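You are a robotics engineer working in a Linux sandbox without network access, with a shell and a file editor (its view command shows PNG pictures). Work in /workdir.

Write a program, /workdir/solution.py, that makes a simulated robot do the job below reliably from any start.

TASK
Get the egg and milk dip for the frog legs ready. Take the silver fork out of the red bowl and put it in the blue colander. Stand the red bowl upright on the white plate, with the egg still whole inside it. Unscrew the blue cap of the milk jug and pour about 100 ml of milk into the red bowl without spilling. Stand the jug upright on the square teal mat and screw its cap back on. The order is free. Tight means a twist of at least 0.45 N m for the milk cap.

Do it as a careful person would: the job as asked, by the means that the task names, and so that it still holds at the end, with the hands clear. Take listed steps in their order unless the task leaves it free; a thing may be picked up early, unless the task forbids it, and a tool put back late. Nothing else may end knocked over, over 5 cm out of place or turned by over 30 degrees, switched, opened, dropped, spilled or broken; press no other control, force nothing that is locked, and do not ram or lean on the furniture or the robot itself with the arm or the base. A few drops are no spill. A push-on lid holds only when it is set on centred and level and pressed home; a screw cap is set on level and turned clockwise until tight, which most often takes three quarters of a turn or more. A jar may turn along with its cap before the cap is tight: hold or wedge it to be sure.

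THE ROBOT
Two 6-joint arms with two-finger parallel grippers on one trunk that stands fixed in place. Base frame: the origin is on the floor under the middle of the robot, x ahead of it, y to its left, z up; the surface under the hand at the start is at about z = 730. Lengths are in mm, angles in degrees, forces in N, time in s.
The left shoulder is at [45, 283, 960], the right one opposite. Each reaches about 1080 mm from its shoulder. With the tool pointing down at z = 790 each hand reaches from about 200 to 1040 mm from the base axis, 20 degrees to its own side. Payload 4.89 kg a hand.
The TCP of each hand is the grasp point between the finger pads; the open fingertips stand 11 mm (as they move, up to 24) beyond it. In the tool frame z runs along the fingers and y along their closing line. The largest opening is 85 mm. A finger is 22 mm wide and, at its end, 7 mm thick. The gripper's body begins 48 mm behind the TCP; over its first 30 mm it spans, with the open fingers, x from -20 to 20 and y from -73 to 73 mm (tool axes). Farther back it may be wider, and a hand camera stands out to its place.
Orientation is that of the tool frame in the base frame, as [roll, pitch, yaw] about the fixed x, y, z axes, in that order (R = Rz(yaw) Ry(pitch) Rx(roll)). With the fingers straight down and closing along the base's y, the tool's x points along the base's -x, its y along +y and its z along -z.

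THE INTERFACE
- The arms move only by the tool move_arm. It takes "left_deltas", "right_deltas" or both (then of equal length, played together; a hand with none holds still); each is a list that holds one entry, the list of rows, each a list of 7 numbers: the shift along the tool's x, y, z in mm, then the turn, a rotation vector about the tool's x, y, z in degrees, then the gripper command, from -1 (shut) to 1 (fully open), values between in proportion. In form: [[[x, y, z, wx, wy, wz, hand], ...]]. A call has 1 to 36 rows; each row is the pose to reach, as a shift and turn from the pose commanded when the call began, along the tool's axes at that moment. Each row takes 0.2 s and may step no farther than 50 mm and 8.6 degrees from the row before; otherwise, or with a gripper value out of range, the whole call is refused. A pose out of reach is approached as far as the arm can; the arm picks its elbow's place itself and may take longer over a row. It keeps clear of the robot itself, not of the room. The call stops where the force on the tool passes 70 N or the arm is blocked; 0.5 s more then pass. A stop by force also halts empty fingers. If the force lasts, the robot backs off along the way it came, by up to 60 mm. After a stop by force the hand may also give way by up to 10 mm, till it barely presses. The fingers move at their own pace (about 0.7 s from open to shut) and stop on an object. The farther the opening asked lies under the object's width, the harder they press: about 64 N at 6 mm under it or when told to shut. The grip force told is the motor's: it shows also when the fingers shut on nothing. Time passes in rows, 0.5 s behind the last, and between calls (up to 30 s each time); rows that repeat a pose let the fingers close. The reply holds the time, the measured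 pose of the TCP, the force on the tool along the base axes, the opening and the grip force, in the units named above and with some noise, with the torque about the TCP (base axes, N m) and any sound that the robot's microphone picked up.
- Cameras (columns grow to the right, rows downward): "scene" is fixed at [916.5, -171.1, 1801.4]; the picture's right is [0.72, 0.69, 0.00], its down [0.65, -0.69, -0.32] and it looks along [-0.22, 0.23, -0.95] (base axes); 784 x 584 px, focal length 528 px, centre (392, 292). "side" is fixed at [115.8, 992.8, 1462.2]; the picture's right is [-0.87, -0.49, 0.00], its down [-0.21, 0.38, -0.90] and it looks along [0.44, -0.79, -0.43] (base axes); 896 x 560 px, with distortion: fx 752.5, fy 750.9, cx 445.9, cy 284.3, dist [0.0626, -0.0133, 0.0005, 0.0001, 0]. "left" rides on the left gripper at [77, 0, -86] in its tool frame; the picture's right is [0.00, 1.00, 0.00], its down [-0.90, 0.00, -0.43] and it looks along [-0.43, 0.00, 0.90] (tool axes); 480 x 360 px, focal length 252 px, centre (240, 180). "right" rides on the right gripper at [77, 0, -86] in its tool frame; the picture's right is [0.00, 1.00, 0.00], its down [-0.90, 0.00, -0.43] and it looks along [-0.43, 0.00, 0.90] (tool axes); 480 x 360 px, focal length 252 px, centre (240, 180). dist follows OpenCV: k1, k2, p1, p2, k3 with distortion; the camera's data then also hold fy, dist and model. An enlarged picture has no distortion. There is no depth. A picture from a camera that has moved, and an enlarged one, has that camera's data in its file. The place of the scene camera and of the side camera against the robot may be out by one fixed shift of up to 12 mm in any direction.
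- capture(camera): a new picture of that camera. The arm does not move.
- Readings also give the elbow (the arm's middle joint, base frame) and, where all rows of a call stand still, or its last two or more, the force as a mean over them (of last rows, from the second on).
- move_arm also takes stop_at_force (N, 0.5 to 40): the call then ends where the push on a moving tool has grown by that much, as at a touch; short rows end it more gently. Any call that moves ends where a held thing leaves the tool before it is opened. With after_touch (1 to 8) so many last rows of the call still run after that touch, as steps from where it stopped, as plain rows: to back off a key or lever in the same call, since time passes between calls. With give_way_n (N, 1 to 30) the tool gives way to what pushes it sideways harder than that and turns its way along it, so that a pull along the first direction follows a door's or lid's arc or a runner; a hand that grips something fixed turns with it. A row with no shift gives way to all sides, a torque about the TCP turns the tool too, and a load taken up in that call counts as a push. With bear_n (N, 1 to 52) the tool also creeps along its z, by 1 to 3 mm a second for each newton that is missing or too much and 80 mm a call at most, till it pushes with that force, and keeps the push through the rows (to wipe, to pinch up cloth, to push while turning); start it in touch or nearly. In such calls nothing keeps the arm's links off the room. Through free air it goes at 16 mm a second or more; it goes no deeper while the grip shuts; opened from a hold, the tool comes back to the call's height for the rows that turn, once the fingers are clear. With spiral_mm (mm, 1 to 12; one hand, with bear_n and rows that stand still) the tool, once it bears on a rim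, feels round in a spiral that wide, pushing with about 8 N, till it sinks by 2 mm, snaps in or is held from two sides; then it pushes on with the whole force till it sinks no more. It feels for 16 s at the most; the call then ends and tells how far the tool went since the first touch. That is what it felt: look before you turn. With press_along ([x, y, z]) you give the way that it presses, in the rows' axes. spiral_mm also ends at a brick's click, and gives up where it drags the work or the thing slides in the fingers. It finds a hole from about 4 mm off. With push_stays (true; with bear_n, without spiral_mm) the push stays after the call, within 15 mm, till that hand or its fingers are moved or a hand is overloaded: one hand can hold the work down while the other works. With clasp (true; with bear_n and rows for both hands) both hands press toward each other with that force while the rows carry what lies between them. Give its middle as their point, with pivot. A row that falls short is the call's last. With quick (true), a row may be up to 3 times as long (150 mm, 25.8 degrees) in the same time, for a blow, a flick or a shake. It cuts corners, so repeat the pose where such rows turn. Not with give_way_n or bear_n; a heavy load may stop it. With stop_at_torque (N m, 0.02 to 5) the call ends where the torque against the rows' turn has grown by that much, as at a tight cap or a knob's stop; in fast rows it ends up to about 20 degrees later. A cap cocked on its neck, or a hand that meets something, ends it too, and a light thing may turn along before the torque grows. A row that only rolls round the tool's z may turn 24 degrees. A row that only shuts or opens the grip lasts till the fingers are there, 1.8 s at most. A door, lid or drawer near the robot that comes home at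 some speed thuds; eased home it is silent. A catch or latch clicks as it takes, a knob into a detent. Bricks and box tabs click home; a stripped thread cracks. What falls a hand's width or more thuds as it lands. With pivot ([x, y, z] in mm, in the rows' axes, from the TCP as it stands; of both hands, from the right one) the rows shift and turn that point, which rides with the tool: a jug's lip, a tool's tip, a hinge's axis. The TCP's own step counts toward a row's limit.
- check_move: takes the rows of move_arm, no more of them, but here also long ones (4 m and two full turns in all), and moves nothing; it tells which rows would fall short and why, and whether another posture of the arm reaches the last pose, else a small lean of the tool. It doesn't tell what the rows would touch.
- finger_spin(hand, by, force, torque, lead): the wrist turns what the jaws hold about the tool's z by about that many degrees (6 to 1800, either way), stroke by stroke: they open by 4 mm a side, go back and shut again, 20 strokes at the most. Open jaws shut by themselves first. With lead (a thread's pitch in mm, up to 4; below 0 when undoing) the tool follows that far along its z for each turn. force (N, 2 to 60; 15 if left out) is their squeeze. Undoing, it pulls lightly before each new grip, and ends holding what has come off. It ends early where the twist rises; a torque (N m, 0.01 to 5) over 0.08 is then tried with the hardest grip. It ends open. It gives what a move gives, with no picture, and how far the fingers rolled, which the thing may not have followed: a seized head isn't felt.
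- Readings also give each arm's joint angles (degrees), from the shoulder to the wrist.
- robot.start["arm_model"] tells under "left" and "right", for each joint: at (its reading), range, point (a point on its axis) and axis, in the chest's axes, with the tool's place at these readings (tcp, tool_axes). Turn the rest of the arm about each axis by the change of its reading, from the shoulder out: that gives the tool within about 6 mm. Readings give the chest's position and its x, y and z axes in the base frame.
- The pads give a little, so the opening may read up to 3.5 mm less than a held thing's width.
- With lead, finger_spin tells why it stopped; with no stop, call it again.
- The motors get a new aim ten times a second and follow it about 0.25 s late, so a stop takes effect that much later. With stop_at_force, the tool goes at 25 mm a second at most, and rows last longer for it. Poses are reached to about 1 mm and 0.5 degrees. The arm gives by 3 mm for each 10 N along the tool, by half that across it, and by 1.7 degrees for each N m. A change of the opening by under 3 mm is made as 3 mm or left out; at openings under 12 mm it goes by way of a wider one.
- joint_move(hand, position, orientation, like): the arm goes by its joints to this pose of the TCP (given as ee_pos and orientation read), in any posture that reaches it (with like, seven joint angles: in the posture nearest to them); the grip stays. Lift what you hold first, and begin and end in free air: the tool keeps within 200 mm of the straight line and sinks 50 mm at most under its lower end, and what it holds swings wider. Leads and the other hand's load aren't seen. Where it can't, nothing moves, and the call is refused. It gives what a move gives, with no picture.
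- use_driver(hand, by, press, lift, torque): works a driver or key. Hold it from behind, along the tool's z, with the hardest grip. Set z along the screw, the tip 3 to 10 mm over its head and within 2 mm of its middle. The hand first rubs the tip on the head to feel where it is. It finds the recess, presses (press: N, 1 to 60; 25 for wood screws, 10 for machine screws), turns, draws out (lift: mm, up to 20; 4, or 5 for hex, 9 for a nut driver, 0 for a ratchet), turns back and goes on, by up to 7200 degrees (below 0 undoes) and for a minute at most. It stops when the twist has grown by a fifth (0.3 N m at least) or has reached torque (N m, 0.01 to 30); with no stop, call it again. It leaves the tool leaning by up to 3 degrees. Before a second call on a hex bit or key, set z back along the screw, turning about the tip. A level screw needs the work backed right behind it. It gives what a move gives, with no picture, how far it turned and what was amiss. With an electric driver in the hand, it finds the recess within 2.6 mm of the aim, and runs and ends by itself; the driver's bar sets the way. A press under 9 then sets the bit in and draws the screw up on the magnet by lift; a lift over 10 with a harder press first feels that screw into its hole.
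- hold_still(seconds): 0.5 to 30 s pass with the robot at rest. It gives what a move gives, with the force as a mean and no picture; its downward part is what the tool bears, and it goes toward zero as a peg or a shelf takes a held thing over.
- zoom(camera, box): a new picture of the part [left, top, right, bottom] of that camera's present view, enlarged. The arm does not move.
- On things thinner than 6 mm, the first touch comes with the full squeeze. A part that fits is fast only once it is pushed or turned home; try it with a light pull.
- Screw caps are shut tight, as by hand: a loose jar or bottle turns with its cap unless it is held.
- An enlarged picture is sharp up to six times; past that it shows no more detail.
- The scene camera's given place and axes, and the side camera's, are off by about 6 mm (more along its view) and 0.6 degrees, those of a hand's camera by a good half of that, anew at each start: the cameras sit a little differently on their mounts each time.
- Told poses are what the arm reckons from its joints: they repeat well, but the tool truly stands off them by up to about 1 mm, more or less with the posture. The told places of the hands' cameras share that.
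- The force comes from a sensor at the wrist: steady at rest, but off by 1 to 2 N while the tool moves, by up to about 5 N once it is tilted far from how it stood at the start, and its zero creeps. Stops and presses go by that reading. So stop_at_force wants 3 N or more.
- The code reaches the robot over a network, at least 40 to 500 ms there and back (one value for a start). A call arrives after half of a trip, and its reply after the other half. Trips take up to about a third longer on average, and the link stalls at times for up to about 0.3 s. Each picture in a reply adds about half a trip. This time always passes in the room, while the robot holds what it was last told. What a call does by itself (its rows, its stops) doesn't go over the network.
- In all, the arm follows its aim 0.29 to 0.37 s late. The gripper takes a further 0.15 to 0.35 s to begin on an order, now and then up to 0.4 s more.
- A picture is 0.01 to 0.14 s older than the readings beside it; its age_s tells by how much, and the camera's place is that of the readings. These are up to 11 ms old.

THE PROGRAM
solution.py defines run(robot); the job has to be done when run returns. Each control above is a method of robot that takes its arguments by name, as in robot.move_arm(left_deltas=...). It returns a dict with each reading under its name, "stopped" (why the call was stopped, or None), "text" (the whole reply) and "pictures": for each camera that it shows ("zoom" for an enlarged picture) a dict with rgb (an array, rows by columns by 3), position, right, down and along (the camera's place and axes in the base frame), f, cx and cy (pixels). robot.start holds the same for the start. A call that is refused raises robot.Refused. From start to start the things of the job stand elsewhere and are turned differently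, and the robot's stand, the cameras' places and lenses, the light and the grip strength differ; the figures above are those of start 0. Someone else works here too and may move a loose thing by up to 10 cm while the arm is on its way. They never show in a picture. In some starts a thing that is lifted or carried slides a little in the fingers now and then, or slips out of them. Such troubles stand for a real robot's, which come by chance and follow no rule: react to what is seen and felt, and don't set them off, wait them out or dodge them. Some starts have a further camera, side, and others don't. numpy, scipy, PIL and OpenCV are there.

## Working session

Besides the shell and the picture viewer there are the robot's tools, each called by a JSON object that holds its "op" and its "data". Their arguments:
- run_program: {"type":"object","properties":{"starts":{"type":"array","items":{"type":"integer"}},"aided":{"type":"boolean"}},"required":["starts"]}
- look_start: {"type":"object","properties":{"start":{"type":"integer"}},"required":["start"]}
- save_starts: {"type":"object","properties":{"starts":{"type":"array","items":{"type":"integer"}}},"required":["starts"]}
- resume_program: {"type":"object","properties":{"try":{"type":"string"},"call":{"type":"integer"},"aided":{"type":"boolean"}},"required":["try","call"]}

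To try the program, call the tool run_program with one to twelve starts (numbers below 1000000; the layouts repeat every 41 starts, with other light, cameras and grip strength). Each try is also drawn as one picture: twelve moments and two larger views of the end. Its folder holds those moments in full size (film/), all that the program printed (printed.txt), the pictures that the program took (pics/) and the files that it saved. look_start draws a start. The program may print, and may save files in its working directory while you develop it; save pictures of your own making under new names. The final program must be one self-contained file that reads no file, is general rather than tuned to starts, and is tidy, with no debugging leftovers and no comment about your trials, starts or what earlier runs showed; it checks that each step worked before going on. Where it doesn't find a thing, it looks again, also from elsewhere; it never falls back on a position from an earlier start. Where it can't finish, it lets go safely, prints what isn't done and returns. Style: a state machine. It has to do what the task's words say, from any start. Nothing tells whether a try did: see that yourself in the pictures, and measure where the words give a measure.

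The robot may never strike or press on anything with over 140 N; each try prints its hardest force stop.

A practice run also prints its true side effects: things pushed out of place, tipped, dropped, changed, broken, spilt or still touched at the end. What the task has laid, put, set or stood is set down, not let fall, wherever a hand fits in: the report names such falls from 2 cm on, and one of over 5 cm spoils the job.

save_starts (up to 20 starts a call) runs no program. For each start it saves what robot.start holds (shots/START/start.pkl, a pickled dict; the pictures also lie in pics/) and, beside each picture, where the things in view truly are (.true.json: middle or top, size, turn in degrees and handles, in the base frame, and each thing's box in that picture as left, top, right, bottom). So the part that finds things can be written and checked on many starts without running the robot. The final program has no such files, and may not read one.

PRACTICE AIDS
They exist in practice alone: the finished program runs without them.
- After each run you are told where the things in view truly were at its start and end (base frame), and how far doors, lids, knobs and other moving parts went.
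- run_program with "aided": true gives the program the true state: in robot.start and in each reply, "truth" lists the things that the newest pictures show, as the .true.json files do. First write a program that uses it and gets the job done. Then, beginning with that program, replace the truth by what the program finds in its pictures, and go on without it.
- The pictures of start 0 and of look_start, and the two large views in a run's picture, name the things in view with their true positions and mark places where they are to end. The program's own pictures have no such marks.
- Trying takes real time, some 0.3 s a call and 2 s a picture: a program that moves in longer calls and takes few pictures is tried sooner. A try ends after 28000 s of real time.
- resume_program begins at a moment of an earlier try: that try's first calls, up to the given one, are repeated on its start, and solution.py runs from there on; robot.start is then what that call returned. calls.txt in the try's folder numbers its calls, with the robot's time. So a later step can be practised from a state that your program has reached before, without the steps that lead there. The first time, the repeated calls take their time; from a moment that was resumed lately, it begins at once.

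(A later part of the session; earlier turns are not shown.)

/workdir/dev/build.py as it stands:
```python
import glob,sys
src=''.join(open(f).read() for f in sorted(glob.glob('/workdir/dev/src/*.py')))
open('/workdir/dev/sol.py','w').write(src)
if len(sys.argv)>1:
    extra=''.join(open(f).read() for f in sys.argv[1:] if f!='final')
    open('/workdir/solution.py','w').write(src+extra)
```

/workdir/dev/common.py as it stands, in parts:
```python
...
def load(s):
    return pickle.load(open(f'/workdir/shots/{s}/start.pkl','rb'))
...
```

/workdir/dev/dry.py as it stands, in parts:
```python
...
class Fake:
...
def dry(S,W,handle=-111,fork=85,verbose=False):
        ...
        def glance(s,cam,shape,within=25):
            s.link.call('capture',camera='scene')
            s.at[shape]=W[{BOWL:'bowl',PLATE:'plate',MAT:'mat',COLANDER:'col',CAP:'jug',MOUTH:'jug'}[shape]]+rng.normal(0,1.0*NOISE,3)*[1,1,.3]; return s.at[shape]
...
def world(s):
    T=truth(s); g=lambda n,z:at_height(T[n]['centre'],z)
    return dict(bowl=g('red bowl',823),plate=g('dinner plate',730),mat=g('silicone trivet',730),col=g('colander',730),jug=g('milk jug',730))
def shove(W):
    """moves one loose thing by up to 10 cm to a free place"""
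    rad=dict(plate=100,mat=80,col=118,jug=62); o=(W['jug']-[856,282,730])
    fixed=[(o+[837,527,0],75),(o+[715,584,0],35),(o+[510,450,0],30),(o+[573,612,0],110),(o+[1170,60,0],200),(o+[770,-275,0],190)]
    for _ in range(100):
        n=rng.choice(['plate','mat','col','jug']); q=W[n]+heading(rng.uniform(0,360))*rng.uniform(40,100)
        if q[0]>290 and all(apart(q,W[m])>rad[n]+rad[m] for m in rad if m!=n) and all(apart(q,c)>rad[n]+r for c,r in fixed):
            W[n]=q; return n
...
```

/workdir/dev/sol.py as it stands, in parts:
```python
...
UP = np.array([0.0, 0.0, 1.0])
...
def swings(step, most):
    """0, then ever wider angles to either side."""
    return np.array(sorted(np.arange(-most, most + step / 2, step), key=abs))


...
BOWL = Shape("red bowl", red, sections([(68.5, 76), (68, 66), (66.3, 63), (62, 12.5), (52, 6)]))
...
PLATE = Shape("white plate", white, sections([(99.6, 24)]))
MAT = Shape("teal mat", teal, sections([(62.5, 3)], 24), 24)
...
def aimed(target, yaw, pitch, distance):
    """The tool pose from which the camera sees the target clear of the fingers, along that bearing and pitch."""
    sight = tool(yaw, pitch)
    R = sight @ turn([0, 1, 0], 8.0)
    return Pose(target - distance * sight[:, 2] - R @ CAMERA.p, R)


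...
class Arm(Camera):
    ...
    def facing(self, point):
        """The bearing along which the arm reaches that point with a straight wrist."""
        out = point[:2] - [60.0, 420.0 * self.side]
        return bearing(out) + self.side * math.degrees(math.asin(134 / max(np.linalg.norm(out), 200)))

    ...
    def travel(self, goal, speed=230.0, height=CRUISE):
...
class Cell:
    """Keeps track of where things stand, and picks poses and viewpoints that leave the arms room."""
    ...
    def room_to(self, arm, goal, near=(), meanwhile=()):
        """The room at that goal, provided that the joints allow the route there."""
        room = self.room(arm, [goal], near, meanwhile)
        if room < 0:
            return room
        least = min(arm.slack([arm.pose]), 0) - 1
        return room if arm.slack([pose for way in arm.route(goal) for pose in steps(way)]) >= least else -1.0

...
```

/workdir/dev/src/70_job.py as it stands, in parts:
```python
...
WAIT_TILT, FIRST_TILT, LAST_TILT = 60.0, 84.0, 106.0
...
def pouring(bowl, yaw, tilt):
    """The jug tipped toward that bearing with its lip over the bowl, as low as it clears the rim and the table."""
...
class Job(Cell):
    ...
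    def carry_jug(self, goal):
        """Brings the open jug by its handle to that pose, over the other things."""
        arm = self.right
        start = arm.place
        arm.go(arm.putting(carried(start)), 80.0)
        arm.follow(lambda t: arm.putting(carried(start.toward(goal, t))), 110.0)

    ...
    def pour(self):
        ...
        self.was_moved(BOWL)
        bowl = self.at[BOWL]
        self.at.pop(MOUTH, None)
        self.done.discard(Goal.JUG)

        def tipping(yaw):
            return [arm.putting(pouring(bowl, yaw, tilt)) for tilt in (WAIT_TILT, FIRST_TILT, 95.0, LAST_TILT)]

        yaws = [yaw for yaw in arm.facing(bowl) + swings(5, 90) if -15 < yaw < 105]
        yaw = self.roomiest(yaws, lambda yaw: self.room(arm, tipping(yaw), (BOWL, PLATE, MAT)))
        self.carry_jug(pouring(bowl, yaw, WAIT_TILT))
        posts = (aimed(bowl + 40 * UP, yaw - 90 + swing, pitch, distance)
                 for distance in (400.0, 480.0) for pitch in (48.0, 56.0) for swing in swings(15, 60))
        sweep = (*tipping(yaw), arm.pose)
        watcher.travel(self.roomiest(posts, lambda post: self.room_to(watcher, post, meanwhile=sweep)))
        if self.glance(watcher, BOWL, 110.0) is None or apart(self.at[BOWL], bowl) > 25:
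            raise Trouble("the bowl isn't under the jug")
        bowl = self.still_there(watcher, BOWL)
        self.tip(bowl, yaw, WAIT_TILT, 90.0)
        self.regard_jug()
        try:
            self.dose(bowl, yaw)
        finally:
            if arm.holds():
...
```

```bash
cd /workdir/dev; cat src/50_arm.py src/60_cell.py; cat dry.py
```

```text
# ---------------------------------------------------------------- the arms

CAMERA = Pose(np.array([77.0, 0.0, -86.0]), turn([0, 1, 0], -25.46) @ turn(UP, 90))
JOINT_RANGE = np.array([(-170, 170), (-95, 112), (12, 164), (-66, 273), (15, 165), (-175, 175), (-90, 56)])
TRUNK = (np.zeros(3), 100.0, 2000.0)
BASE = (np.array([-3000.0, 0.0, 0.0]), 3180.0, 830.0)
CRUISE = 1090.0
WIDE_OPEN = 85.0


class Trouble(Exception):
    """A step went wrong; looking again and retrying may mend it."""


class Blocked(Trouble):
    """An arm didn't get where it was sent; another pose may do."""


def posture(side, pose):
    """The arm's angles in that pose and its body as balls (x, y, z, radius); None out of reach.

    The angles are those of the six joints, then that by which the hand stands off the arm's plane.
    """
    x, y, z = pose.R.T
    shoulder, hand = np.array([60.0, 420.0 * side, 960.0]), pose.p - 242 * z
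    if apart(hand, shoulder) < 134:
        return None
    off = math.asin(134 / apart(hand, shoulder))
    swing = bearing(hand - shoulder) + side * math.degrees(off)
    ahead, inward = heading(swing), -side * heading(swing + 90)
    lean = math.atan2(-z @ ahead, -z[2])
    link = math.cos(lean) * ahead - math.sin(lean) * UP
    wrist = hand - 100 * link - 134 * inward
    out, high = (wrist - shoulder) @ ahead, wrist[2] - shoulder[2]
    cosine = (out ** 2 + high ** 2 - 425 ** 2 - 392 ** 2) / (2 * 425 * 392)
    if abs(cosine) > 1:
        return None
    bend = math.acos(cosine)
    lift = math.atan2(out, high) - math.atan2(392 * math.sin(bend), 425 + 392 * cosine)
    roll = -side * math.atan2(x @ np.cross(link, z), -x @ link)
    twist = math.acos(np.clip(z @ inward, -1, 1))
    joints = np.array([-side * swing, *np.degrees([lift, bend, lift + bend - lean, twist, roll, off])])
    elbow = shoulder + 425 * (math.sin(lift) * ahead + math.cos(lift) * UP)
    parts = [(shoulder + 138 * inward, elbow + 138 * inward, 60, 7),
             (elbow, wrist, 52, 8),
             (wrist, wrist + 190 * inward, 48, 5),
             (hand - 100 * link, hand + 20 * link, 48, 4),
             (hand - 20 * z, pose.p - 100 * z, 44, 5),
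             (pose.p - 60 * z - 45 * y, pose.p - 60 * z + 45 * y, 26, 3),
             (pose @ CAMERA.p, pose @ CAMERA.p - 15 * z, 28, 2),
             (pose.p - 20 * z, pose.p, 22, 2)]
    return joints, np.concatenate([np.column_stack([np.linspace(a, b, n), np.full(n, r)]) for a, b, r, n in parts])


def between(balls, others):
    """The narrowest gap between two sets of balls."""
    return np.min(np.linalg.norm(balls[:, None, :3] - others[:, :3], axis=2) - balls[:, 3:] - others[:, 3])


def beside(balls, foot, radius, height):
    """The narrowest gap between the balls and an upright cylinder."""
    gaps = np.array([np.linalg.norm(balls[:, :2] - foot[:2], axis=1) - radius, balls[:, 2] - foot[2] - height])
    return np.min(np.linalg.norm(np.maximum(gaps, 0), axis=0) + np.minimum(gaps.max(0), 0) - balls[:, 3])


def aimed(target, yaw, pitch, distance):
    """The tool pose from which the camera sees the target clear of the fingers, along that bearing and pitch."""
    sight = tool(yaw, pitch)
    R = sight @ turn([0, 1, 0], 8.0)
    return Pose(target - distance * sight[:, 2] - R @ CAMERA.p, R)


def line(start, goal, spin=0.0, bulge=0.0):
    """The way between two poses as a function of 0..1; it may spin further about the tool's z, and bulge forward."""
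    def way(t):
        return start.toward(goal, t).moved([4 * bulge * t * (1 - t), 0, 0]) @ Pose(np.zeros(3), turn(UP, spin * t))
    return way


def through(poses):
    """The way through these poses, straight from each to the next."""
    def way(t):
        leg = min(int(t * (len(poses) - 1)), len(poses) - 2)
        return poses[leg].toward(poses[leg + 1], t * (len(poses) - 1) - leg)
    return way


def steps(way, count=13):
    return [way(t) for t in np.linspace(0, 1, count)]


class Link:
    """The robot's controls, keeping the newest readings."""

    def __init__(self, robot):
        self.robot = robot
        self.readings = dict(robot.start)

    def call(self, control, **arguments):
        try:
            reply = getattr(self.robot, control)(**arguments)
        except self.robot.Refused as refusal:
            raise Blocked(f"{control} was refused: {refusal}") from refusal
        self.readings.update(reply)
        return reply

    def wait(self, seconds):
        self.call("hold_still", seconds=seconds)


class Camera:
    """A camera; mount is its true place relative to the told one."""

    def __init__(self, link, name):
        self.link, self.name = link, name
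        self.mount = SAME
        self.whole = self.look()

    def placed(self, told):
        return told @ self.mount

    def view(self, picture):
        view = View(picture)
        view.pose = self.placed(view.pose)
        return view

    def look(self):
        return self.view(self.link.call("capture", camera=self.name)["pictures"][self.name])

    def zoom(self, point, radius):
        """An enlarged picture of what lies within radius of the point."""
        size = np.array([self.whole.width, self.whole.height])
        half = size / 2 * np.clip(2 * radius * self.whole.scale(point) / size[1], 1 / 6, 1)
        middle = np.clip(self.whole.project(point), half, size - half)
        box = np.round([*(middle - half), *(middle + half)]).astype(int).tolist()
        return self.view(self.link.call("zoom", camera=self.name, box=box)["pictures"]["zoom"])


class Arm(Camera):
    """An arm with its gripper and its camera; side is 1 on the left and -1 on the right."""

    def __init__(self, link, name, side):
        super().__init__(link, name)
        self.side = side
        self.opening = self.width
        self.load = None
        self.load_width = 0.0
        self.grasp = self.taken_from = SAME

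    @property
    def pose(self):
        readings = self.link.readings
        return Pose(np.array(readings[self.name + "_ee_pos"], float),
                    Rotation.from_euler("xyz", readings[self.name + "_orientation"], degrees=True).as_matrix())

    @property
    def width(self):
        return self.link.readings[self.name + "_grip_width"]

    @property
    def rest(self):
        return Pose(np.array([360.0, 520.0 * self.side, 1170.0]), tool(30.0 * self.side))

    def facing(self, point):
        """The bearing along which the arm reaches that point with a straight wrist."""
        out = point[:2] - [60.0, 420.0 * self.side]
        return bearing(out) + self.side * math.degrees(math.asin(134 / max(np.linalg.norm(out), 200)))

    def placed(self, told):
        return Pose(self.pose.p, told.R @ CAMERA.R.T) @ CAMERA @ self.mount

    def zoom(self, point, radius):
        self.whole.pose = self.pose @ CAMERA @ self.mount
        return super().zoom(point, radius)

    def play(self, poses, **options):
        """One call through these poses; tells why it stopped, if it did."""
        here = self.pose.inverse()
        moves = [here @ pose for pose in poses]
        hand = float(np.clip(2 * self.opening / WIDE_OPEN - 1, -1, 1))
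        rows = [[*move.p.tolist(), *Rotation.from_matrix(move.R).as_rotvec(degrees=True).tolist(), hand]
                for move in moves]
        stopped = self.link.call("move_arm", **{self.name + "_deltas": [rows]}, **options)["stopped"]
        if self.load is not None and not self.holds():
            raise Trouble(f"the {self.load.name} slipped out of the fingers")
        return stopped

    def follow(self, way, speed=200.0):
        """Moves along a way, easing in and out, at up to speed mm/s and a sixth as many degrees a second."""
        marks, poses = np.linspace(0, 1, 41), steps(way, 41)
        gaps = np.array([a.gap(b) for a, b in zip(poses, poses[1:])])
        effort = np.append(0, np.cumsum(np.maximum(gaps[:, 0], 6 * gaps[:, 1]) / (0.2 * speed) + 1e-9))
        calls = math.ceil(effort[-1] / 30)
        rows = math.ceil(effort[-1] / calls) + 3
        progress = np.cumsum(np.minimum(np.minimum(np.arange(rows) + 1, rows - np.arange(rows)), 4))
        for call in range(calls):
            shares = np.interp((call + progress / progress[-1]) / calls * effort[-1], effort, marks)
            stopped = self.play([way(share) for share in (*shares, shares[-1])])
            if stopped:
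                raise Blocked(f"the {self.name} arm was stopped: {stopped}")
        distance, angle = self.pose.gap(way(1.0))
        if distance > 8 or angle > 4:
            raise Blocked(f"the {self.name} arm fell short by {distance:.0f} mm and {angle:.0f} degrees")

    def go(self, goal, speed=200.0):
        self.follow(line(self.pose, goal), speed)

    def feel(self, goal, force, step=3.0):
        """Moves slowly toward the goal till something pushes back; tells how far short of it that was."""
        rows = int(np.clip(self.pose.gap(goal)[0] / step, 2, 36))
        stopped = self.play(steps(line(self.pose, goal), rows + 1)[1:], stop_at_force=force)
        return self.pose.gap(goal)[0] if stopped else 0.0

    def reach(self, goal, opening):
        """Brings the fingers, that far open, round what they are to take, gently over the last stretch."""
        self.opening = opening
        self.go(goal.back(55.0), 100.0)
        if self.feel(goal, 5.0, 4.0) > 4:
            raise Trouble("the fingers met something on their way in")

    def grip(self, opening):
        self.opening = opening
        self.play([self.pose] * 3)

    def take(self, shape, place, width):
        """Shuts on the thing at that place, which is to be that wide between the fingers."""
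        self.grip(0.0)
        if abs(self.width - width) > 2 + 0.1 * width:
            raise Trouble(f"the fingers shut to {self.width:.0f} mm and missed the {shape.name}")
        self.load, self.load_width = shape, self.width
        self.grasp, self.taken_from = self.pose.inverse() @ place, place

    def holds(self):
        return self.load is not None and self.width > 0.5 * self.load_width

    @property
    def place(self):
        """The load's pose."""
        return self.pose @ self.grasp

    def putting(self, place):
        """The tool pose that brings the load to that place."""
        return place @ self.grasp.inverse()

    def believe(self, seen):
        """Takes the load to sit in the fingers as it was seen, if the sighting is good."""
        if seen.score > 0.4:
            self.grasp = self.pose.inverse() @ seen.place

    def lower(self, place, force):
        """Sets the load down at that place by touch; tells how much higher than expected it came to rest."""
        self.go(self.putting(place.moved(28 * UP)), 80.0)
        if not self.feel(self.putting(place.moved(-22 * UP)), force, 2.0):
            raise Trouble(f"nothing is to be felt under the {self.load.name}")
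        return self.place.p[2] - place.p[2]

    def wriggle(self):
        """Feels round in a small spiral till the load sinks off the rim that it bears on."""
        self.play([self.pose] * 3, bear_n=6.0, spiral_mm=4.0)

    def spin(self, **options):
        """Turns what is between the jaws stroke by stroke; tells why that ended and how far the fingers rolled."""
        reply = self.link.call("finger_spin", hand=self.name, **options)
        self.opening = self.width
        return reply["stopped"] or "no stop", abs(reply["fingers rolled"])

    def let_go(self, opening):
        self.load = None
        self.grip(opening)

    def leave(self, opening, distance=75.0):
        """Lets go and draws straight back."""
        self.let_go(opening)
        self.go(self.pose.back(distance), 100.0)

    def balls(self, pose):
        """The arm with its load as balls, in that pose."""
        found = posture(self.side, pose)
        balls = found[1] if found else np.append(pose.p, 100.0)[None]
        if self.load is None:
            return balls
        points = (pose @ self.grasp) @ self.load.points[::len(self.load.points) // 150 + 1]
        return np.vstack([balls, np.column_stack([points, np.zeros(len(points))])])

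    def slack(self, poses):
        """The least that any joint has left to its limit on a way through these poses, in degrees."""
        postures = [posture(self.side, pose) for pose in poses]
        if any(found is None for found in postures):
            return -math.inf
        joints = np.array([found[0] for found in postures])
        if np.abs(np.diff(joints, axis=0)).max(initial=0) > 150:
            return -math.inf
        return np.minimum(joints - JOINT_RANGE[:, 0], JOINT_RANGE[:, 1] - joints).min()

    def route(self, goal, height=CRUISE):
        """Three ways that suit the joints and pass the trunk: up to that height, across, and down to the goal."""
        start, end = self.raised(self.pose, height), self.raised(goal, height)
        spins = (0.0,) if self.load in (BOWL, JUG) else (0.0, 360.0, -360.0)
        ways = [line(start, end, spin, bulge) for spin in spins for bulge in (0.0, 80.0, 160.0)]
        ways = [way for way in ways if self.slack(steps(way)) > 2] or ways[:1]
        clear = (way for way in ways if all(beside(self.balls(pose), *TRUNK) > -15 for pose in steps(way)))
        return line(self.pose, start), next(clear, ways[0]), line(end, goal)

    def travel(self, goal, speed=230.0, height=CRUISE):
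        if max(self.pose.gap(goal)) < 3:
            return
        if self.load is None:
            self.opening = WIDE_OPEN
        for way in self.route(goal, height):
            if max(way(0.0).gap(way(0.5))) > 0.5:
                self.follow(way, speed)

    def raised(self, pose, height):
        """The pose at about that height or above, drawn in toward the shoulder as far as the reach demands."""
        if pose.p[2] > height - 25:
            return pose
        high = Pose(at_height(pose.p, height), pose.R)
        inward = unit([60.0 - pose.p[0], 420.0 * self.side - pose.p[1], 0.0])
        nearer = (high.moved(distance * inward) for distance in range(0, 100, 10))
        return next((option for option in nearer if self.slack([option]) > 0), high)


# ---------------------------------------------------------------- the table and what stands on it

MAT_TOP = TABLE + 4
PLATE_WELL = TABLE + 6
HEIGHTS = {BOWL: (TABLE, TABLE + 50, TABLE + 100, TABLE + 150), COLANDER: (TABLE,), PLATE: (TABLE,), MAT: (TABLE,),
           CAP: (TABLE, MAT_TOP + 4), MOUTH: (TABLE, MAT_TOP), LOOSE_CAP: (TABLE, TABLE + 10)}
SURE = {BOWL: 0.5, COLANDER: 0.5, PLATE: 0.45, MAT: 0.3, CAP: 0.5, MOUTH: 0.55, LOOSE_CAP: 0.5}


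class Cell:
    """Keeps track of where things stand, and picks poses and viewpoints that leave the arms room."""

    def __init__(self, robot):
        self.link = Link(robot)
        self.left, self.right = Arm(self.link, "left", 1), Arm(self.link, "right", -1)
        self.scene = Camera(self.link, "scene")
        self.at = {}
        self.blocked = 0

    def room(self, arm, poses, near=(), meanwhile=()):
        """The arm's narrowest gap in these poses, but for the things it is to come near.

        A degree left to a joint counts as 3 mm. The other arm counts where it is, or else in the poses
        that it will have meanwhile.
        """
        slack = arm.slack(poses)
        if slack < 0:
            return slack
        other = self.left if arm is self.right else self.right
        balls = np.vstack([arm.balls(pose) for pose in poses])
        things = [(at_height(foot, 0), max(shape.radius, 60), foot[2] + shape.top)
                  for shape, foot in self.at.items() if shape not in near]
        return min(3 * slack, *(beside(balls, *cylinder) for cylinder in (TRUNK, BASE, *things)),
                   *(between(balls, other.balls(pose)) for pose in meanwhile or [other.pose]))

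    def room_to(self, arm, goal, near=(), meanwhile=()):
        """The room at that goal, provided that the joints allow the route there."""
        room = self.room(arm, [goal], near, meanwhile)
        if room < 0:
            return room
        least = min(arm.slack([arm.pose]), 0) - 1
        return room if arm.slack([pose for way in arm.route(goal) for pose in steps(way)]) >= least else -1.0

    def roomiest(self, options, room, enough=35.0):
        """The first option with enough room, or else the one with most; a later one after each blocked try."""
        usable = []
        for option in options:
            gap = min(room(option), enough)
            if gap > 5:
                usable.append((gap, option))
            if sum(gap == enough for gap, _ in usable) > self.blocked:
                break
        if not usable:
            raise Trouble("no pose leaves the arm room")
        return sorted(usable, key=lambda entry: -entry[0])[min(self.blocked, len(usable) - 1)][1]

    def vantage(self, arm, point, distance, pitch=80.0, aside=0.0):
        yaw = arm.facing(point) + aside
        options = (aimed(point, yaw + swing, pitch - drop, distance)
                   for drop in (0, 10, 20, 30) for swing in swings(25, 75))
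        return self.roomiest(options, lambda pose: self.room_to(arm, pose))

    def glance(self, camera, shape, within=25.0):
        """The thing's place as the camera sees it now near its last one, which is then updated; or None."""
        foot = self.at[shape]
        view = camera.zoom(foot + shape.top * UP, 1.15 * shape.radius + within)
        seen = find(view, shape, HEIGHTS[shape], foot, within)
        if seen.score < SURE[shape]:
            return None
        self.at[shape] = seen.foot
        return seen.foot

    def still_there(self, camera, shape):
        """The thing's place by a last look before the fingers go in."""
        before = self.at[shape]
        foot = self.glance(camera, shape, 20.0)
        if foot is None or apart(foot, before) > 12:
            raise Trouble(f"the {shape.name} is no longer where it was")
        return foot

    def was_moved(self, shape):
        """Whether the scene camera shows the thing away from its last place, which is then updated."""
        foot = self.at[shape]
        now = self.glance(self.scene, shape, 130.0)
        if now is None or apart(now, foot) < 15:
            self.at[shape] = foot
        return self.at[shape] is not foot

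    def sweep(self, arm):
        """Pictures of the whole table: from the scene camera, then from the hand in several places."""
        arm.travel(arm.rest)
        yield self.scene.look()
        for x, y in ((450, 250), (450, -150), (750, -150), (750, 250)):
            arm.travel(self.vantage(arm, np.array([x, y * arm.side, TABLE + 100]), 450.0, 65.0))
            yield arm.look()

    def search(self, arm, shape):
        for view in self.sweep(arm):
            seen = find(view, shape, HEIGHTS[shape])
            if seen.score > SURE[shape]:
                self.at[shape] = seen.foot
                return
        raise Trouble(f"the {shape.name} is nowhere to be seen")

    def locate(self, arm, shape, pitch=80.0):
        """Where the thing stands now, seen from near by with that hand's camera, which stays there."""
        for aside in (0.0, 0.0, 50.0, -50.0):
            if shape not in self.at:
                self.search(arm, shape)
            guess = self.at[shape]
            arm.travel(self.vantage(arm, guess + shape.top * UP, 180.0 + 1.4 * shape.radius, pitch, aside))
            foot = self.glance(arm, shape, 35.0)
            if foot is not None and apart(foot, guess) < 35:
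                return foot
            seen = find(arm.look(), shape, HEIGHTS[shape], guess)
            if seen.score > SURE[shape]:
                self.at[shape] = seen.foot
            elif aside:
                self.search(arm, shape)
        raise Trouble(f"the {shape.name} can't be made out")

    def align(self, arm, shape):
        """Finds how the hand's camera really sits on its mount by looking at one thing from four sides."""
        top = self.locate(arm, shape) + shape.top * UP
        views, points = [], []
        for aside, distance in ((-100.0, 300.0), (-35.0, 420.0), (35.0, 300.0), (100.0, 420.0)):
            arm.travel(self.vantage(arm, top, distance, 75.0, aside))
            view = arm.zoom(top, 1.5 * shape.radius)
            seen = find(view, shape, HEIGHTS[shape], top, 25.0)
            if seen.score > 0.6:
                views.append(view)
                points.append(fit(view, shape, seen.place).foot + shape.top * UP)
        mount, point, misfit = calibrate(views, points, top[2]) if len(views) > 2 else (SAME, top, math.inf)
        if misfit > 2.5:
            raise Trouble(f"the views of the {shape.name} don't agree")
        arm.mount = arm.mount @ mount
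        self.at[shape] = point - shape.top * UP
"""kinematic dry run with perception stubbed by truth"""
import sys, time, sol
from sol import *
from common import load, truth
rng=np.random.default_rng(0); NOISE=1
class Refused(Exception): pass
class Fake:
    Refused=Refused
    def __init__(s,S):
        s.start={k:v for k,v in S.items() if k!='pictures'}; s.P=S['pictures']; s.r=dict(s.start); s.n=0; s.job=None; s.worst={}; s.t=0
    def pose(s,h): return Pose(np.array(s.r[h+'_ee_pos'],float),Rotation.from_euler('xyz',s.r[h+'_orientation'],degrees=True).as_matrix())
    def rep(s,**k): s.n+=1; s.t+=0.8; s.r['time']=s.t; return {**s.r,'stopped':None,**k}
    def capture(s,camera): return s.rep(pictures={camera:s.P[camera]})
    def zoom(s,camera,box): return s.rep(pictures={'zoom':s.P[camera]})
    def hold_still(s,seconds): s.t+=seconds; return s.rep()
    def finger_spin(s,hand,by,**k): return s.rep(**{'stopped':'come off' if by<0 else 'torque asked for','fingers rolled':250})
    def move_arm(s,left_deltas=None,right_deltas=None,stop_at_force=None):
        h='left' if left_deltas else 'right'; rows=(left_deltas or right_deltas)[0]; assert len(rows)<=36,len(rows)
        P0=s.pose(h); last=P0; j=s.job; arm=getattr(j,h); oth=j.left if h=='right' else j.right
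        if stop_at_force and arm.load in (BOWL,JUG,CAP): rows=rows[:-11]
        for r in rows:
            P=P0@Pose(np.array(r[:3]),Rotation.from_rotvec(r[3:6],degrees=True).as_matrix()); d,a=last.gap(P); assert d<=50 and a<=8.6,(d,a)
            sl=arm.slack([last,P]); last=P; B=arm.balls(P); O=oth.balls(oth.pose)
            g={'slack':sl,'arms':between(B[:-2] if arm.load is None else arm.balls(P)[:34],O[:34]) if s.state in('UNSCREW','SCREW_ON') else between(B,O)}
            for n,(f,rad,top) in s.clutter.items(): g[n]=beside(B,np.array([*f,0.]),rad,top)
            for k,v in g.items():
                if v<s.worst.get(k,(1e9,))[0]: s.worst[k]=(round(max(v,-999)),s.state,h)
        s.t+=0.2*len(rows)
        P=P@Pose(rng.normal(0,0.6*NOISE,3),Rotation.from_rotvec(rng.normal(0,0.15*NOISE,3),degrees=True).as_matrix())
        s.r[h+'_ee_pos']=P.p.tolist(); s.r[h+'_orientation']=Rotation.from_matrix(P.R).as_euler('xyz',degrees=True).tolist()
        w=(r[6]+1)*42.5; s.r[h+'_grip_width']=w if w>1 else s.want[h]
        return s.rep(stopped='touch' if stop_at_force and arm.load in (BOWL,JUG,CAP) else None)
def dry(S,W,handle=-111,fork=85,verbose=False):
    f=Fake(S); f.want={}; f.state=''; o=W['o'][:2]
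    f.clutter={'towel':(o+[837,527],75,1050),'whisk':(o+[715,584],35,975),'timer':(o+[510,450],30,780),'crate':(o+[1170,60],200,965),'stove':(o+[810,-275],215,818)}
    class J(Job):
        def glance(s,cam,shape,within=25):
            s.link.call('capture',camera='scene')
            s.at[shape]=W[{BOWL:'bowl',PLATE:'plate',MAT:'mat',COLANDER:'col',CAP:'jug',MOUTH:'jug'}[shape]]+rng.normal(0,1.0*NOISE,3)*[1,1,.3]; return s.at[shape]
    def find_(view,shape,*a,**k): return Sighting(slanted(W[{BOWL:'bowl',PLATE:'plate',MAT:'mat',COLANDER:'col',CAP:'jug',MOUTH:'jug'}[shape]].copy(),0),1)
    sol.find=find_; sol.fit=lambda v,sh,place,*a,**k:Sighting(place,1); sol.calibrate=lambda v,p,z:(SAME,p[0],0)
    W['h']=handle; W['f']=fork; sol.jug_in_fingers=lambda v,j:j; sol.handle_bearing=lambda v,ft:W['h']+rng.normal(0,2*NOISE)
    sol.fork_in_bowl=lambda v,b:slanted(b+67*heading(W['f'])+79*UP,W['f'],34); sol.egg_in_bowl=lambda v,b:b+[29,0,26]; sol.fork_in_colander=lambda v,c:SAME
    sol.milk_level=lambda v,b:(W.__setitem__('m',max(W.get('m',0),np.degrees(np.arccos(j.right.place.R[2,2]))-92)*1) or W['m']*3)
    j=J(f); f.job=j
    for arm in (j.left,j.right):
        def take(shape,place,width,arm=arm): f.want[arm.name]=width; Arm.take(arm,shape,place,width)
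        def let_go(o,arm=arm):
            if arm.load is BOWL: W['bowl']=arm.place.p; W['f']+=arm.place.yaw
            if arm.load is JUG: W['jug']=at_height(arm.place.p,734); W['h']=arm.place.yaw
            Arm.let_go(arm,o)
        arm.take=take; arm.let_go=let_go
    for st in State:
        if st is not State.DONE:
            def wrapd(m=getattr(j,st.name.lower()),n=st.name):
                f.state=n; return m()
            setattr(j,st.name.lower(),wrapd)
    f.msgs=[]; sol.print=lambda *a:f.msgs.append(a[0]) if not a[0].startswith(('   t','Poured','The dip')) else None
    j.run(); return f
def world(s):
    T=truth(s); g=lambda n,z:at_height(T[n]['centre'],z)
    return dict(bowl=g('red bowl',823),plate=g('dinner plate',730),mat=g('silicone trivet',730),col=g('colander',730),jug=g('milk jug',730))
def shove(W):
    """moves one loose thing by up to 10 cm to a free place"""
    rad=dict(plate=100,mat=80,col=118,jug=62); o=(W['jug']-[856,282,730])
    fixed=[(o+[837,527,0],75),(o+[715,584,0],35),(o+[510,450,0],30),(o+[573,612,0],110),(o+[1170,60,0],200),(o+[770,-275,0],190)]
    for _ in range(100):
        n=rng.choice(['plate','mat','col','jug']); q=W[n]+heading(rng.uniform(0,360))*rng.uniform(40,100)
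        if q[0]>290 and all(apart(q,W[m])>rad[n]+rad[m] for m in rad if m!=n) and all(apart(q,c)>rad[n]+r for c,r in fixed):
            W[n]=q; return n
if __name__=='__main__':
    a=sys.argv[1:]; seed=0; mv=False
    if a and a[0].startswith('s'): seed=int(a.pop(0)[1:])
    if a and a[0]=='mv': mv=True; a.pop(0)
    for s in map(int,a) if a else range(41):
        rng=np.random.default_rng(seed*1000+s); W=world(s); W['o']=W['jug']-[856,282,730]; n=shove(W) if mv else None; w0=W[n].round() if n else ''
        f=dry(load(s),W); bad={k:v for k,v in f.worst.items() if v[0]<(10 if k!='slack' else -1)}
        if bad or f.msgs or a: print('seed',seed,'start',s,n,w0,f.n,round(f.t),bad,f.msgs,flush=True)
```

```bash
cd /workdir/dev; cp -r src src_bak_1215; cp /workdir/solution.py /workdir/dev/solution_037.py; cat src/10_head.py; python3 t41.py 21 20 60 nomv | cut -c1-220
```

```text
"""Egg and milk dip: bowl onto the plate, fork into the colander, milk into the bowl.

A state machine for the two-armed robot. Lengths are in mm and angles in degrees.
Things are found by fitting their known shapes to the pictures; the milk is
measured by its level on the bowl's wall.
"""
import math
from collections import Counter
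from contextlib import suppress
from dataclasses import dataclass
from enum import Enum, auto

import cv2
import numpy as np
from scipy.optimize import least_squares
from scipy.spatial.transform import Rotation

TABLE = 730.0
WORKTOP = ((150, -750), (1200, 750))
UP = np.array([0.0, 0.0, 1.0])


# ---------------------------------------------------------------- geometry

def unit(v):
    v = np.asarray(v, float)
    return v / np.linalg.norm(v, axis=-1, keepdims=True)


def heading(degrees):
    """Level unit vector (or vectors) at that bearing."""
    a = np.radians(degrees)
    return np.stack([np.cos(a), np.sin(a), np.zeros_like(a)], -1)


def bearing(v):
    return math.degrees(math.atan2(v[1], v[0]))


def wrap(degrees):
    return (degrees + 180.0) % 360.0 - 180.0


def swings(step, most):
    """0, then ever wider angles to either side."""
    return np.array(sorted(np.arange(-most, most + step / 2, step), key=abs))


def combinations(*ranges):
    """Every combination of these values, as one flat array for each range."""
    return [grid.ravel() for grid in np.meshgrid(*ranges)]


def apart(a, b):
    """Distance of two points as seen from above."""
    return math.hypot(a[0] - b[0], a[1] - b[1])


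def at_height(p, z):
    return np.array([p[0], p[1], z], float)


def turn(axis, degrees):
    return Rotation.from_rotvec(unit(axis) * math.radians(degrees)).as_matrix()


def tool(yaw, pitch=90.0, roll=0.0):
    """Tool axes: fingers along the bearing yaw, pitch below level; at roll 0 the camera is underneath."""
    return turn(UP, yaw) @ turn([0, 1, 0], pitch - 90) @ np.diag([-1.0, 1, -1]) @ turn(UP, roll)


@dataclass
class Pose:
    p: np.ndarray
    R: np.ndarray

    def __matmul__(self, other):
        if isinstance(other, Pose):
            return Pose(self.p + self.R @ other.p, self.R @ other.R)
        return self.p + np.asarray(other, float) @ self.R.T

    @property
    def yaw(self):
        return bearing(self.R[:, 0])

    def inverse(self):
        return Pose(-self.R.T @ self.p, self.R.T)

    def moved(self, shift):
        return Pose(self.p + shift, self.R)

    def back(self, distance):
        return self.moved(-distance * self.R[:, 2])

    def toward(self, other, t):
        w = Rotation.from_matrix(self.R.T @ other.R).as_rotvec()
        return Pose(self.p + t * (other.p - self.p), self.R @ Rotation.from_rotvec(t * w).as_matrix())

    def gap(self, other):
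        """Distance and angle to another pose."""
        return np.linalg.norm(other.p - self.p), math.degrees(Rotation.from_matrix(self.R.T @ other.R).magnitude())


SAME = Pose(np.zeros(3), np.eye(3))


def slanted(point, yaw, tilt=0.0):
    """A pose whose x points along that bearing and rises by tilt."""
    return Pose(point, turn(UP, yaw) @ turn([0, 1, 0], -tilt))

{'bowl': array([ 857., -220.,  823.]), 'plate': array([328.,   0., 730.]), 'mat': array([513., 274., 730.]), 'col': array([820.,  91., 730.]), 'jug': array([856., 282., 730.]), 'o': array([0., 0., 0.])}
('right', [284.0, -37.0, 932.0], ('base', -26))
('right', [281.0, -33.0, 932.0], ('base', -26))
('right', [288.0, -41.0, 932.0], ('base', -15))
('right', [278.0, -29.0, 932.0], ('base', -26))
('right', [292.0, -44.0, 932.0], ('base', -9))
('right', [275.0, -24.0, 932.0], ('base', -26))
('right', [296.0, -47.0, 932.0], ('base', -7))
('right', [273.0, -20.0, 932.0], ('base', -26))
('right', [301.0, -50.0, 932.0], ('base', 12))
('right', [271.0, -15.0, 932.0], ('trunk', -29))
('right', [306.0, -52.0, 932.0], ('base', 28))
('right', [270.0, -10.0, 932.0], ('trunk', -38))
('right', [311.0, -54.0, 932.0], ('trunk', 34))
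('right', [269.0, -4.0, 932.0], ('trunk', -36))
('right', [316.0, -55.0, 932.0], ('trunk', 32))
('right', [268.0, 1.0, 932.0], ('trunk', -31))
('right', [321.0, -56.0, 932.0], ('trunk', 31))
('right', [268.0, 6.0, 932.0], ('trunk', -38))
('right', [326.0, -57.0, 932.0], ('trunk', 31))
('right', [269.0, 11.0, 932.0], ('trunk', -37))
('right', [332.0, -57.0, 932.0], ('trunk', 31))
('right', [270.0, 17.0, 932.0], ('trunk', -30))
('right', [337.0, -56.0, 932.0], ('trunk', 33))
('right', [342.0, -55.0, 932.0], ('trunk', 35))
('left', [176.0, -29.0, 1045.0], ('trunk', -119))
('left', [173.0, 12.0, 1045.0], ('trunk', -111))
('left', [190.0, -67.0, 1045.0], ('trunk', -99))
('left', [180.0, 52.0, 1045.0], ('trunk', -52))
('left', [213.0, -101.0, 1045.0], ('other', -72))
('left', [198.0, 88.0, 1045.0], ('other', -29))
('left', [244.0, -127.0, 1045.0], ('other', -90))
('left', [224.0, 119.0, 1045.0], ('other', -39))
('left', [281.0, -144.0, 1045.0], ('other', -90))
('left', [214.0, -21.0, 1064.0], ('trunk', -114))
('left', [212.0, 10.0, 1064.0], ('trunk', -68))
('left', [225.0, -49.0, 1064.0], ('trunk', -99))
('left', [218.0, 40.0, 1064.0], ('other', -52))
('left', [242.0, -75.0, 1064.0], ('trunk', -42))
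('left', [231.0, 67.0, 1064.0], ('other', -61))
('left', [265.0, -94.0, 1064.0], ('other', -83))
('left', [250.0, 90.0, 1064.0], ('other', -73))
('left', [293.0, -107.0, 1064.0], ('other', -80))
('left', [124.0, -40.0, 1104.0], ('trunk', -129))
('left', [120.0, 14.0, 1104.0], ('trunk', -135))
('left', [142.0, -92.0, 1104.0], ('trunk', -91))
('left', [129.0, 68.0, 1104.0], ('trunk', -57))
('left', [173.0, -137.0, 1104.0], ('other', -86))
('left', [153.0, 117.0, 1104.0], ('other', -1))
('left', [215.0, -172.0, 1104.0], ('other', -79))
('left', [188.0, 159.0, 1104.0], ('other', -10))
('left', [264.0, -195.0, 1104.0], ('other', -81))
('left', [171.0, -30.0, 1130.0], ('trunk', -117))
('left', [167.0, 12.0, 1130.0], ('trunk', -89))
('left', [185.0, -70.0, 1130.0], ('trunk', -107))
('left', [175.0, 53.0, 1130.0], ('trunk', -41))
('left', [209.0, -105.0, 1130.0], ('trunk', -37))
('left', [193.0, 91.0, 1130.0], ('other', -37))
('left', [241.0, -132.0, 1130.0], ('other', -71))
('left', [220.0, 124.0, 1130.0], ('other', -57))
('left', [279.0, -150.0, 1130.0], ('other', -87))
```

```bash
cd /workdir/dev; python3 - <<'E'
p='src/70_job.py'; s=open(p).read()
old=s[s.index("        yaws = [yaw for yaw in arm.facing(bowl) + swings(5, 90)"):s.index("        if self.glance(watcher, BOWL, 110.0) is None")]
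new='''        def posts(yaw):
            return [aimed(bowl + 40 * UP, yaw - 90 + swing, pitch, distance)
                    for distance in (400.0, 480.0) for pitch in (48.0, 56.0) for swing in swings(15, 60)]

        def room(yaw):
            sweep = tipping(yaw)
            own = self.room(arm, sweep, (BOWL, PLATE, MAT))
            if own < 0:
                return own
            return min(own, 2 * max(self.room(watcher, [post], meanwhile=sweep) for post in posts(yaw)))

        yaw = self.roomiest([yaw for yaw in arm.facing(bowl) + swings(5, 90) if -15 < yaw < 105], room)
        self.carry_jug(pouring(bowl, yaw, WAIT_TILT))
        sweep = (*tipping(yaw), arm.pose)
        watcher.travel(self.roomiest(posts(yaw), lambda post: self.room_to(watcher, post, meanwhile=sweep)))
'''
open(p,'w').write(s.replace(old,new))
E
python3 build.py; nproc
cat > t48.py <<'E'
"""pour yaw / post room statistics over seeds"""
import sys, sol, time; import dry as D
from dry import *
mv='mv' in sys.argv; a=[x for x in sys.argv[1:] if x!='mv']; seeds=[int(x) for x in a[0].split(',')]; starts=[int(x) for x in a[1:]] or range(41)
r0=Cell.roomiest
def roomiest(self,options,room,enough=35.0):
    t=time.process_time(); o=r0(self,options,room,enough)
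    if sys._getframe(1).f_code.co_name=='pour': log.append((round(float(o)) if np.isscalar(o) else 'post',round(room(o)),round(time.process_time()-t,1)))
    return o
Cell.roomiest=roomiest
for seed in seeds:
  for s in starts:
    log=[]; D.rng=np.random.default_rng(seed*1000+s); W=world(s); W['o']=W['jug']-[856,282,730]; n=shove(W) if mv else None; pl=W['plate'].round()[:2]
    f=D.dry(load(s),W); bad={k:v for k,v in f.worst.items() if v[0]<(10 if k!='slack' else -1)}
    print(seed,s,n,pl,log,bad,f.msgs,flush=True)
E
python3 t48.py 21,22,23,24,25,26,27,28 20
```

```text
2
21 20 None [328.   0.] [(72, 34, 2.4), ('post', 28, 0.6)] {} []
22 20 None [328.   0.] [(72, 37, 0.9), ('post', 23, 0.6)] {} []
23 20 None [328.   0.] [(72, 36, 0.9), ('post', 27, 0.6)] {} []
24 20 None [328.   0.] [(72, 34, 2.2), ('post', 25, 0.7)] {} []
25 20 None [328.   0.] [(72, 35, 0.8), ('post', 24, 0.6)] {} []
26 20 None [328.   0.] [(72, 36, 0.9), ('post', 23, 0.6)] {} []
27 20 None [328.   0.] [(72, 37, 0.9), ('post', 23, 0.6)] {} []
28 20 None [328.   0.] [(72, 35, 0.9), ('post', 26, 0.6)] {} []
```

```bash
cd /workdir/dev; (timeout 560 python3 t48.py 21,22 > lg/a.txt 2>&1 &); timeout 560 python3 t48.py 10,11 mv > lg/b.txt 2>&1; sleep 5; cut -c1-200 lg/a.txt | head -45; echo; grep -v '{} \[\]' lg/a.txt lg/b.txt | cut -c1-300; wc -l lg/a.txt lg/b.txt
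```

```text
0 totalbash: lg/a.txt: Not a directory
bash: lg/b.txt: Not a directory
cut: lg/a.txt: Not a directory
grep: lg/a.txt: Not a directory
grep: lg/b.txt: Not a directory
wc: lg/a.txt: Not a directory
wc: lg/b.txt: Not a directory
```

```bash
cd /workdir/dev; mkdir -p out; (timeout 560 python3 t48.py 21,22 > out/a.txt 2>&1 &); timeout 560 python3 t48.py 10,11 mv > out/b.txt 2>&1; sleep 5; cut -c1-200 out/a.txt | head -45; echo; grep -v '{} \[\]' out/a.txt out/b.txt | cut -c1-300; wc -l out/a.txt out/b.txt
```

```text
21 0 None [ 461. -262.] [(8, 36, 0.9), ('post', 69, 0.1)] {} []
21 1 None [416.  60.] [(45, 40, 0.9), ('post', 53, 0.1)] {} []
21 2 None [360. 152.] [(55, 12, 1.0), ('post', 37, 0.6)] {} []
21 3 None [ 466. -193.] [(13, 37, 0.5), ('post', 70, 0.1)] {} []
21 4 None [ 371. -207.] [(53, 40, 1.0), ('post', 29, 0.5)] {} []
21 5 None [ 427. -144.] [(40, 45, 1.3), ('post', 43, 0.2)] {} []
21 6 None [368. -95.] [(59, 46, 1.0), ('post', 43, 0.4)] {} []
21 7 None [372. -43.] [(59, 47, 0.9), ('post', 37, 0.1)] {} []
21 8 None [ 474. -121.] [(20, 54, 0.5), ('post', 70, 0.1)] {} []
21 9 None [433. -73.] [(38, 43, 1.3), ('post', 66, 0.1)] {} []
21 10 None [439.  30.] [(36, 41, 0.4), ('post', 70, 0.1)] {} []
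21 11 None [ 376. -131.] [(54, 38, 0.9), ('post', 45, 0.4)] {} []
21 12 None [497.  95.] [(38, 69, 0.4), ('post', 70, 0.1)] {} []
21 13 None [369. -60.] [(58, 42, 1.1), ('post', 55, 0.4)] {} []
21 14 None [ 493. -281.] [(1, 69, 0.4), ('post', 70, 0.1)] {} []
21 15 None [562. -64.] [(23, 70, 0.5), ('post', 70, 0.1)] {} []
21 16 None [ 474. -348.] [(-8, 53, 0.3), ('post', 70, 0.1)] {} []
21 17 None [ 458. -256.] [(14, 38, 1.3), ('post', 66, 0.1)] {} []
21 18 None [461. -89.] [(25, 41, 0.4), ('post', 70, 0.1)] {} []
21 19 None [543.  78.] [(35, 59, 0.4), ('post', 70, 0.1)] {} []
21 20 None [328.   0.] [(72, 34, 2.1), ('post', 28, 0.6)] {} []
21 21 None [372. -88.] [(60, 48, 0.9), ('post', 47, 0.4)] {} []
21 22 None [ 550. -208.] [(9, 70, 0.4), ('post', 70, 0.1)] {} []
21 23 None [ 465. -248.] [(5, 38, 0.4), ('post', 70, 0.1)] {} []
21 24 None [ 402. -122.] [(49, 49, 1.1), ('post', 40, 0.1)] {} []
21 25 None [386. -44.] [(54, 41, 1.0), ('post', 42, 0.2)] {} []
21 26 None [ 463. -226.] [(13, 38, 0.8), ('post', 70, 0.1)] {} []
21 27 None [ 472. -136.] [(19, 47, 0.4), ('post', 70, 0.1)] {} []
21 28 None [ 473. -103.] [(22, 52, 0.4), ('post', 70, 0.1)] {} []
21 29 None [ 461. -125.] [(20, 41, 0.4), ('post', 70, 0.1)] {} []
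21 30 None [ 357. -121.] [(62, 46, 1.0), ('post', 42, 0.4)] {} []
21 31 None [ 420. -103.] [(40, 37, 1.0), ('post', 36, 0.1)] {} []
21 32 None [ 517. -192.] [(12, 70, 0.4), ('post', 70, 0.1)] {} []
21 33 None [433.  -5.] [(39, 39, 0.9), ('post', 69, 0.1)] {} []
21 34 None [ 474. -305.] [(-3, 50, 0.4), ('post', 70, 0.1)] {} []
21 35 None [447.  18.] [(35, 45, 0.4), ('post', 70, 0.1)] {} []
21 36 None [ 569. -243.] [(5, 70, 0.3), ('post', 70, 0.1)] {} []
21 37 None [464.  26.] [(35, 59, 0.4), ('post', 70, 0.1)] {'slack': (-2, 'LAY_FORK', 'right')} []
21 38 None [497. -92.] [(23, 70, 0.4), ('post', 70, 0.1)] {} []
21 39 None [364. -51.] [(59, 41, 1.0), ('post', 58, 0.4)] {} []
21 40 None [ 422. -125.] [(43, 45, 1.1), ('post', 43, 0.2)] {} []
22 0 None [ 461. -262.] [(14, 38, 1.2), ('post', 65, 0.1)] {} []
22 1 None [416.  60.] [(46, 37, 0.9), ('post', 52, 0.1)] {} []
22 2 None [360. 152.] [(55, 10, 0.8), ('post', 35, 0.6)] {} []
22 3 None [ 466. -193.] [(12, 39, 0.4), ('post', 70, 0.1)] {} []

out/a.txt:21 37 None [464.  26.] [(35, 59, 0.4), ('post', 70, 0.1)] {'slack': (-2, 'LAY_FORK', 'right')} []
out/b.txt:10 32 jug [ 517. -192.] [] {} ['TAKE_JUG: no pose leaves the arm room', 'TAKE_JUG: no pose leaves the arm room', 'TAKE_JUG: no pose leaves the arm room', 'TAKE_JUG: no pose leaves the arm room', 'TAKE_JUG: no pose leaves the arm room', 'Not done: the jug on the mat, the milk in the bowl, t
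out/b.txt:11 8 jug [ 474. -121.] [(21, 50, 0.4), ('post', 70, 0.1)] {'towel': (-1, 'TAKE_JUG', 'left')} []
out/b.txt:11 28 jug [ 473. -103.] [] {} ['TAKE_JUG: no pose leaves the arm room', 'TAKE_JUG: no pose leaves the arm room', 'TAKE_JUG: no pose leaves the arm room', 'TAKE_JUG: no pose leaves the arm room', 'TAKE_JUG: no pose leaves the arm room', 'Not done: the jug on the mat, the milk in the bowl, t
   73 out/a.txt
   75 out/b.txt
  148 total
```

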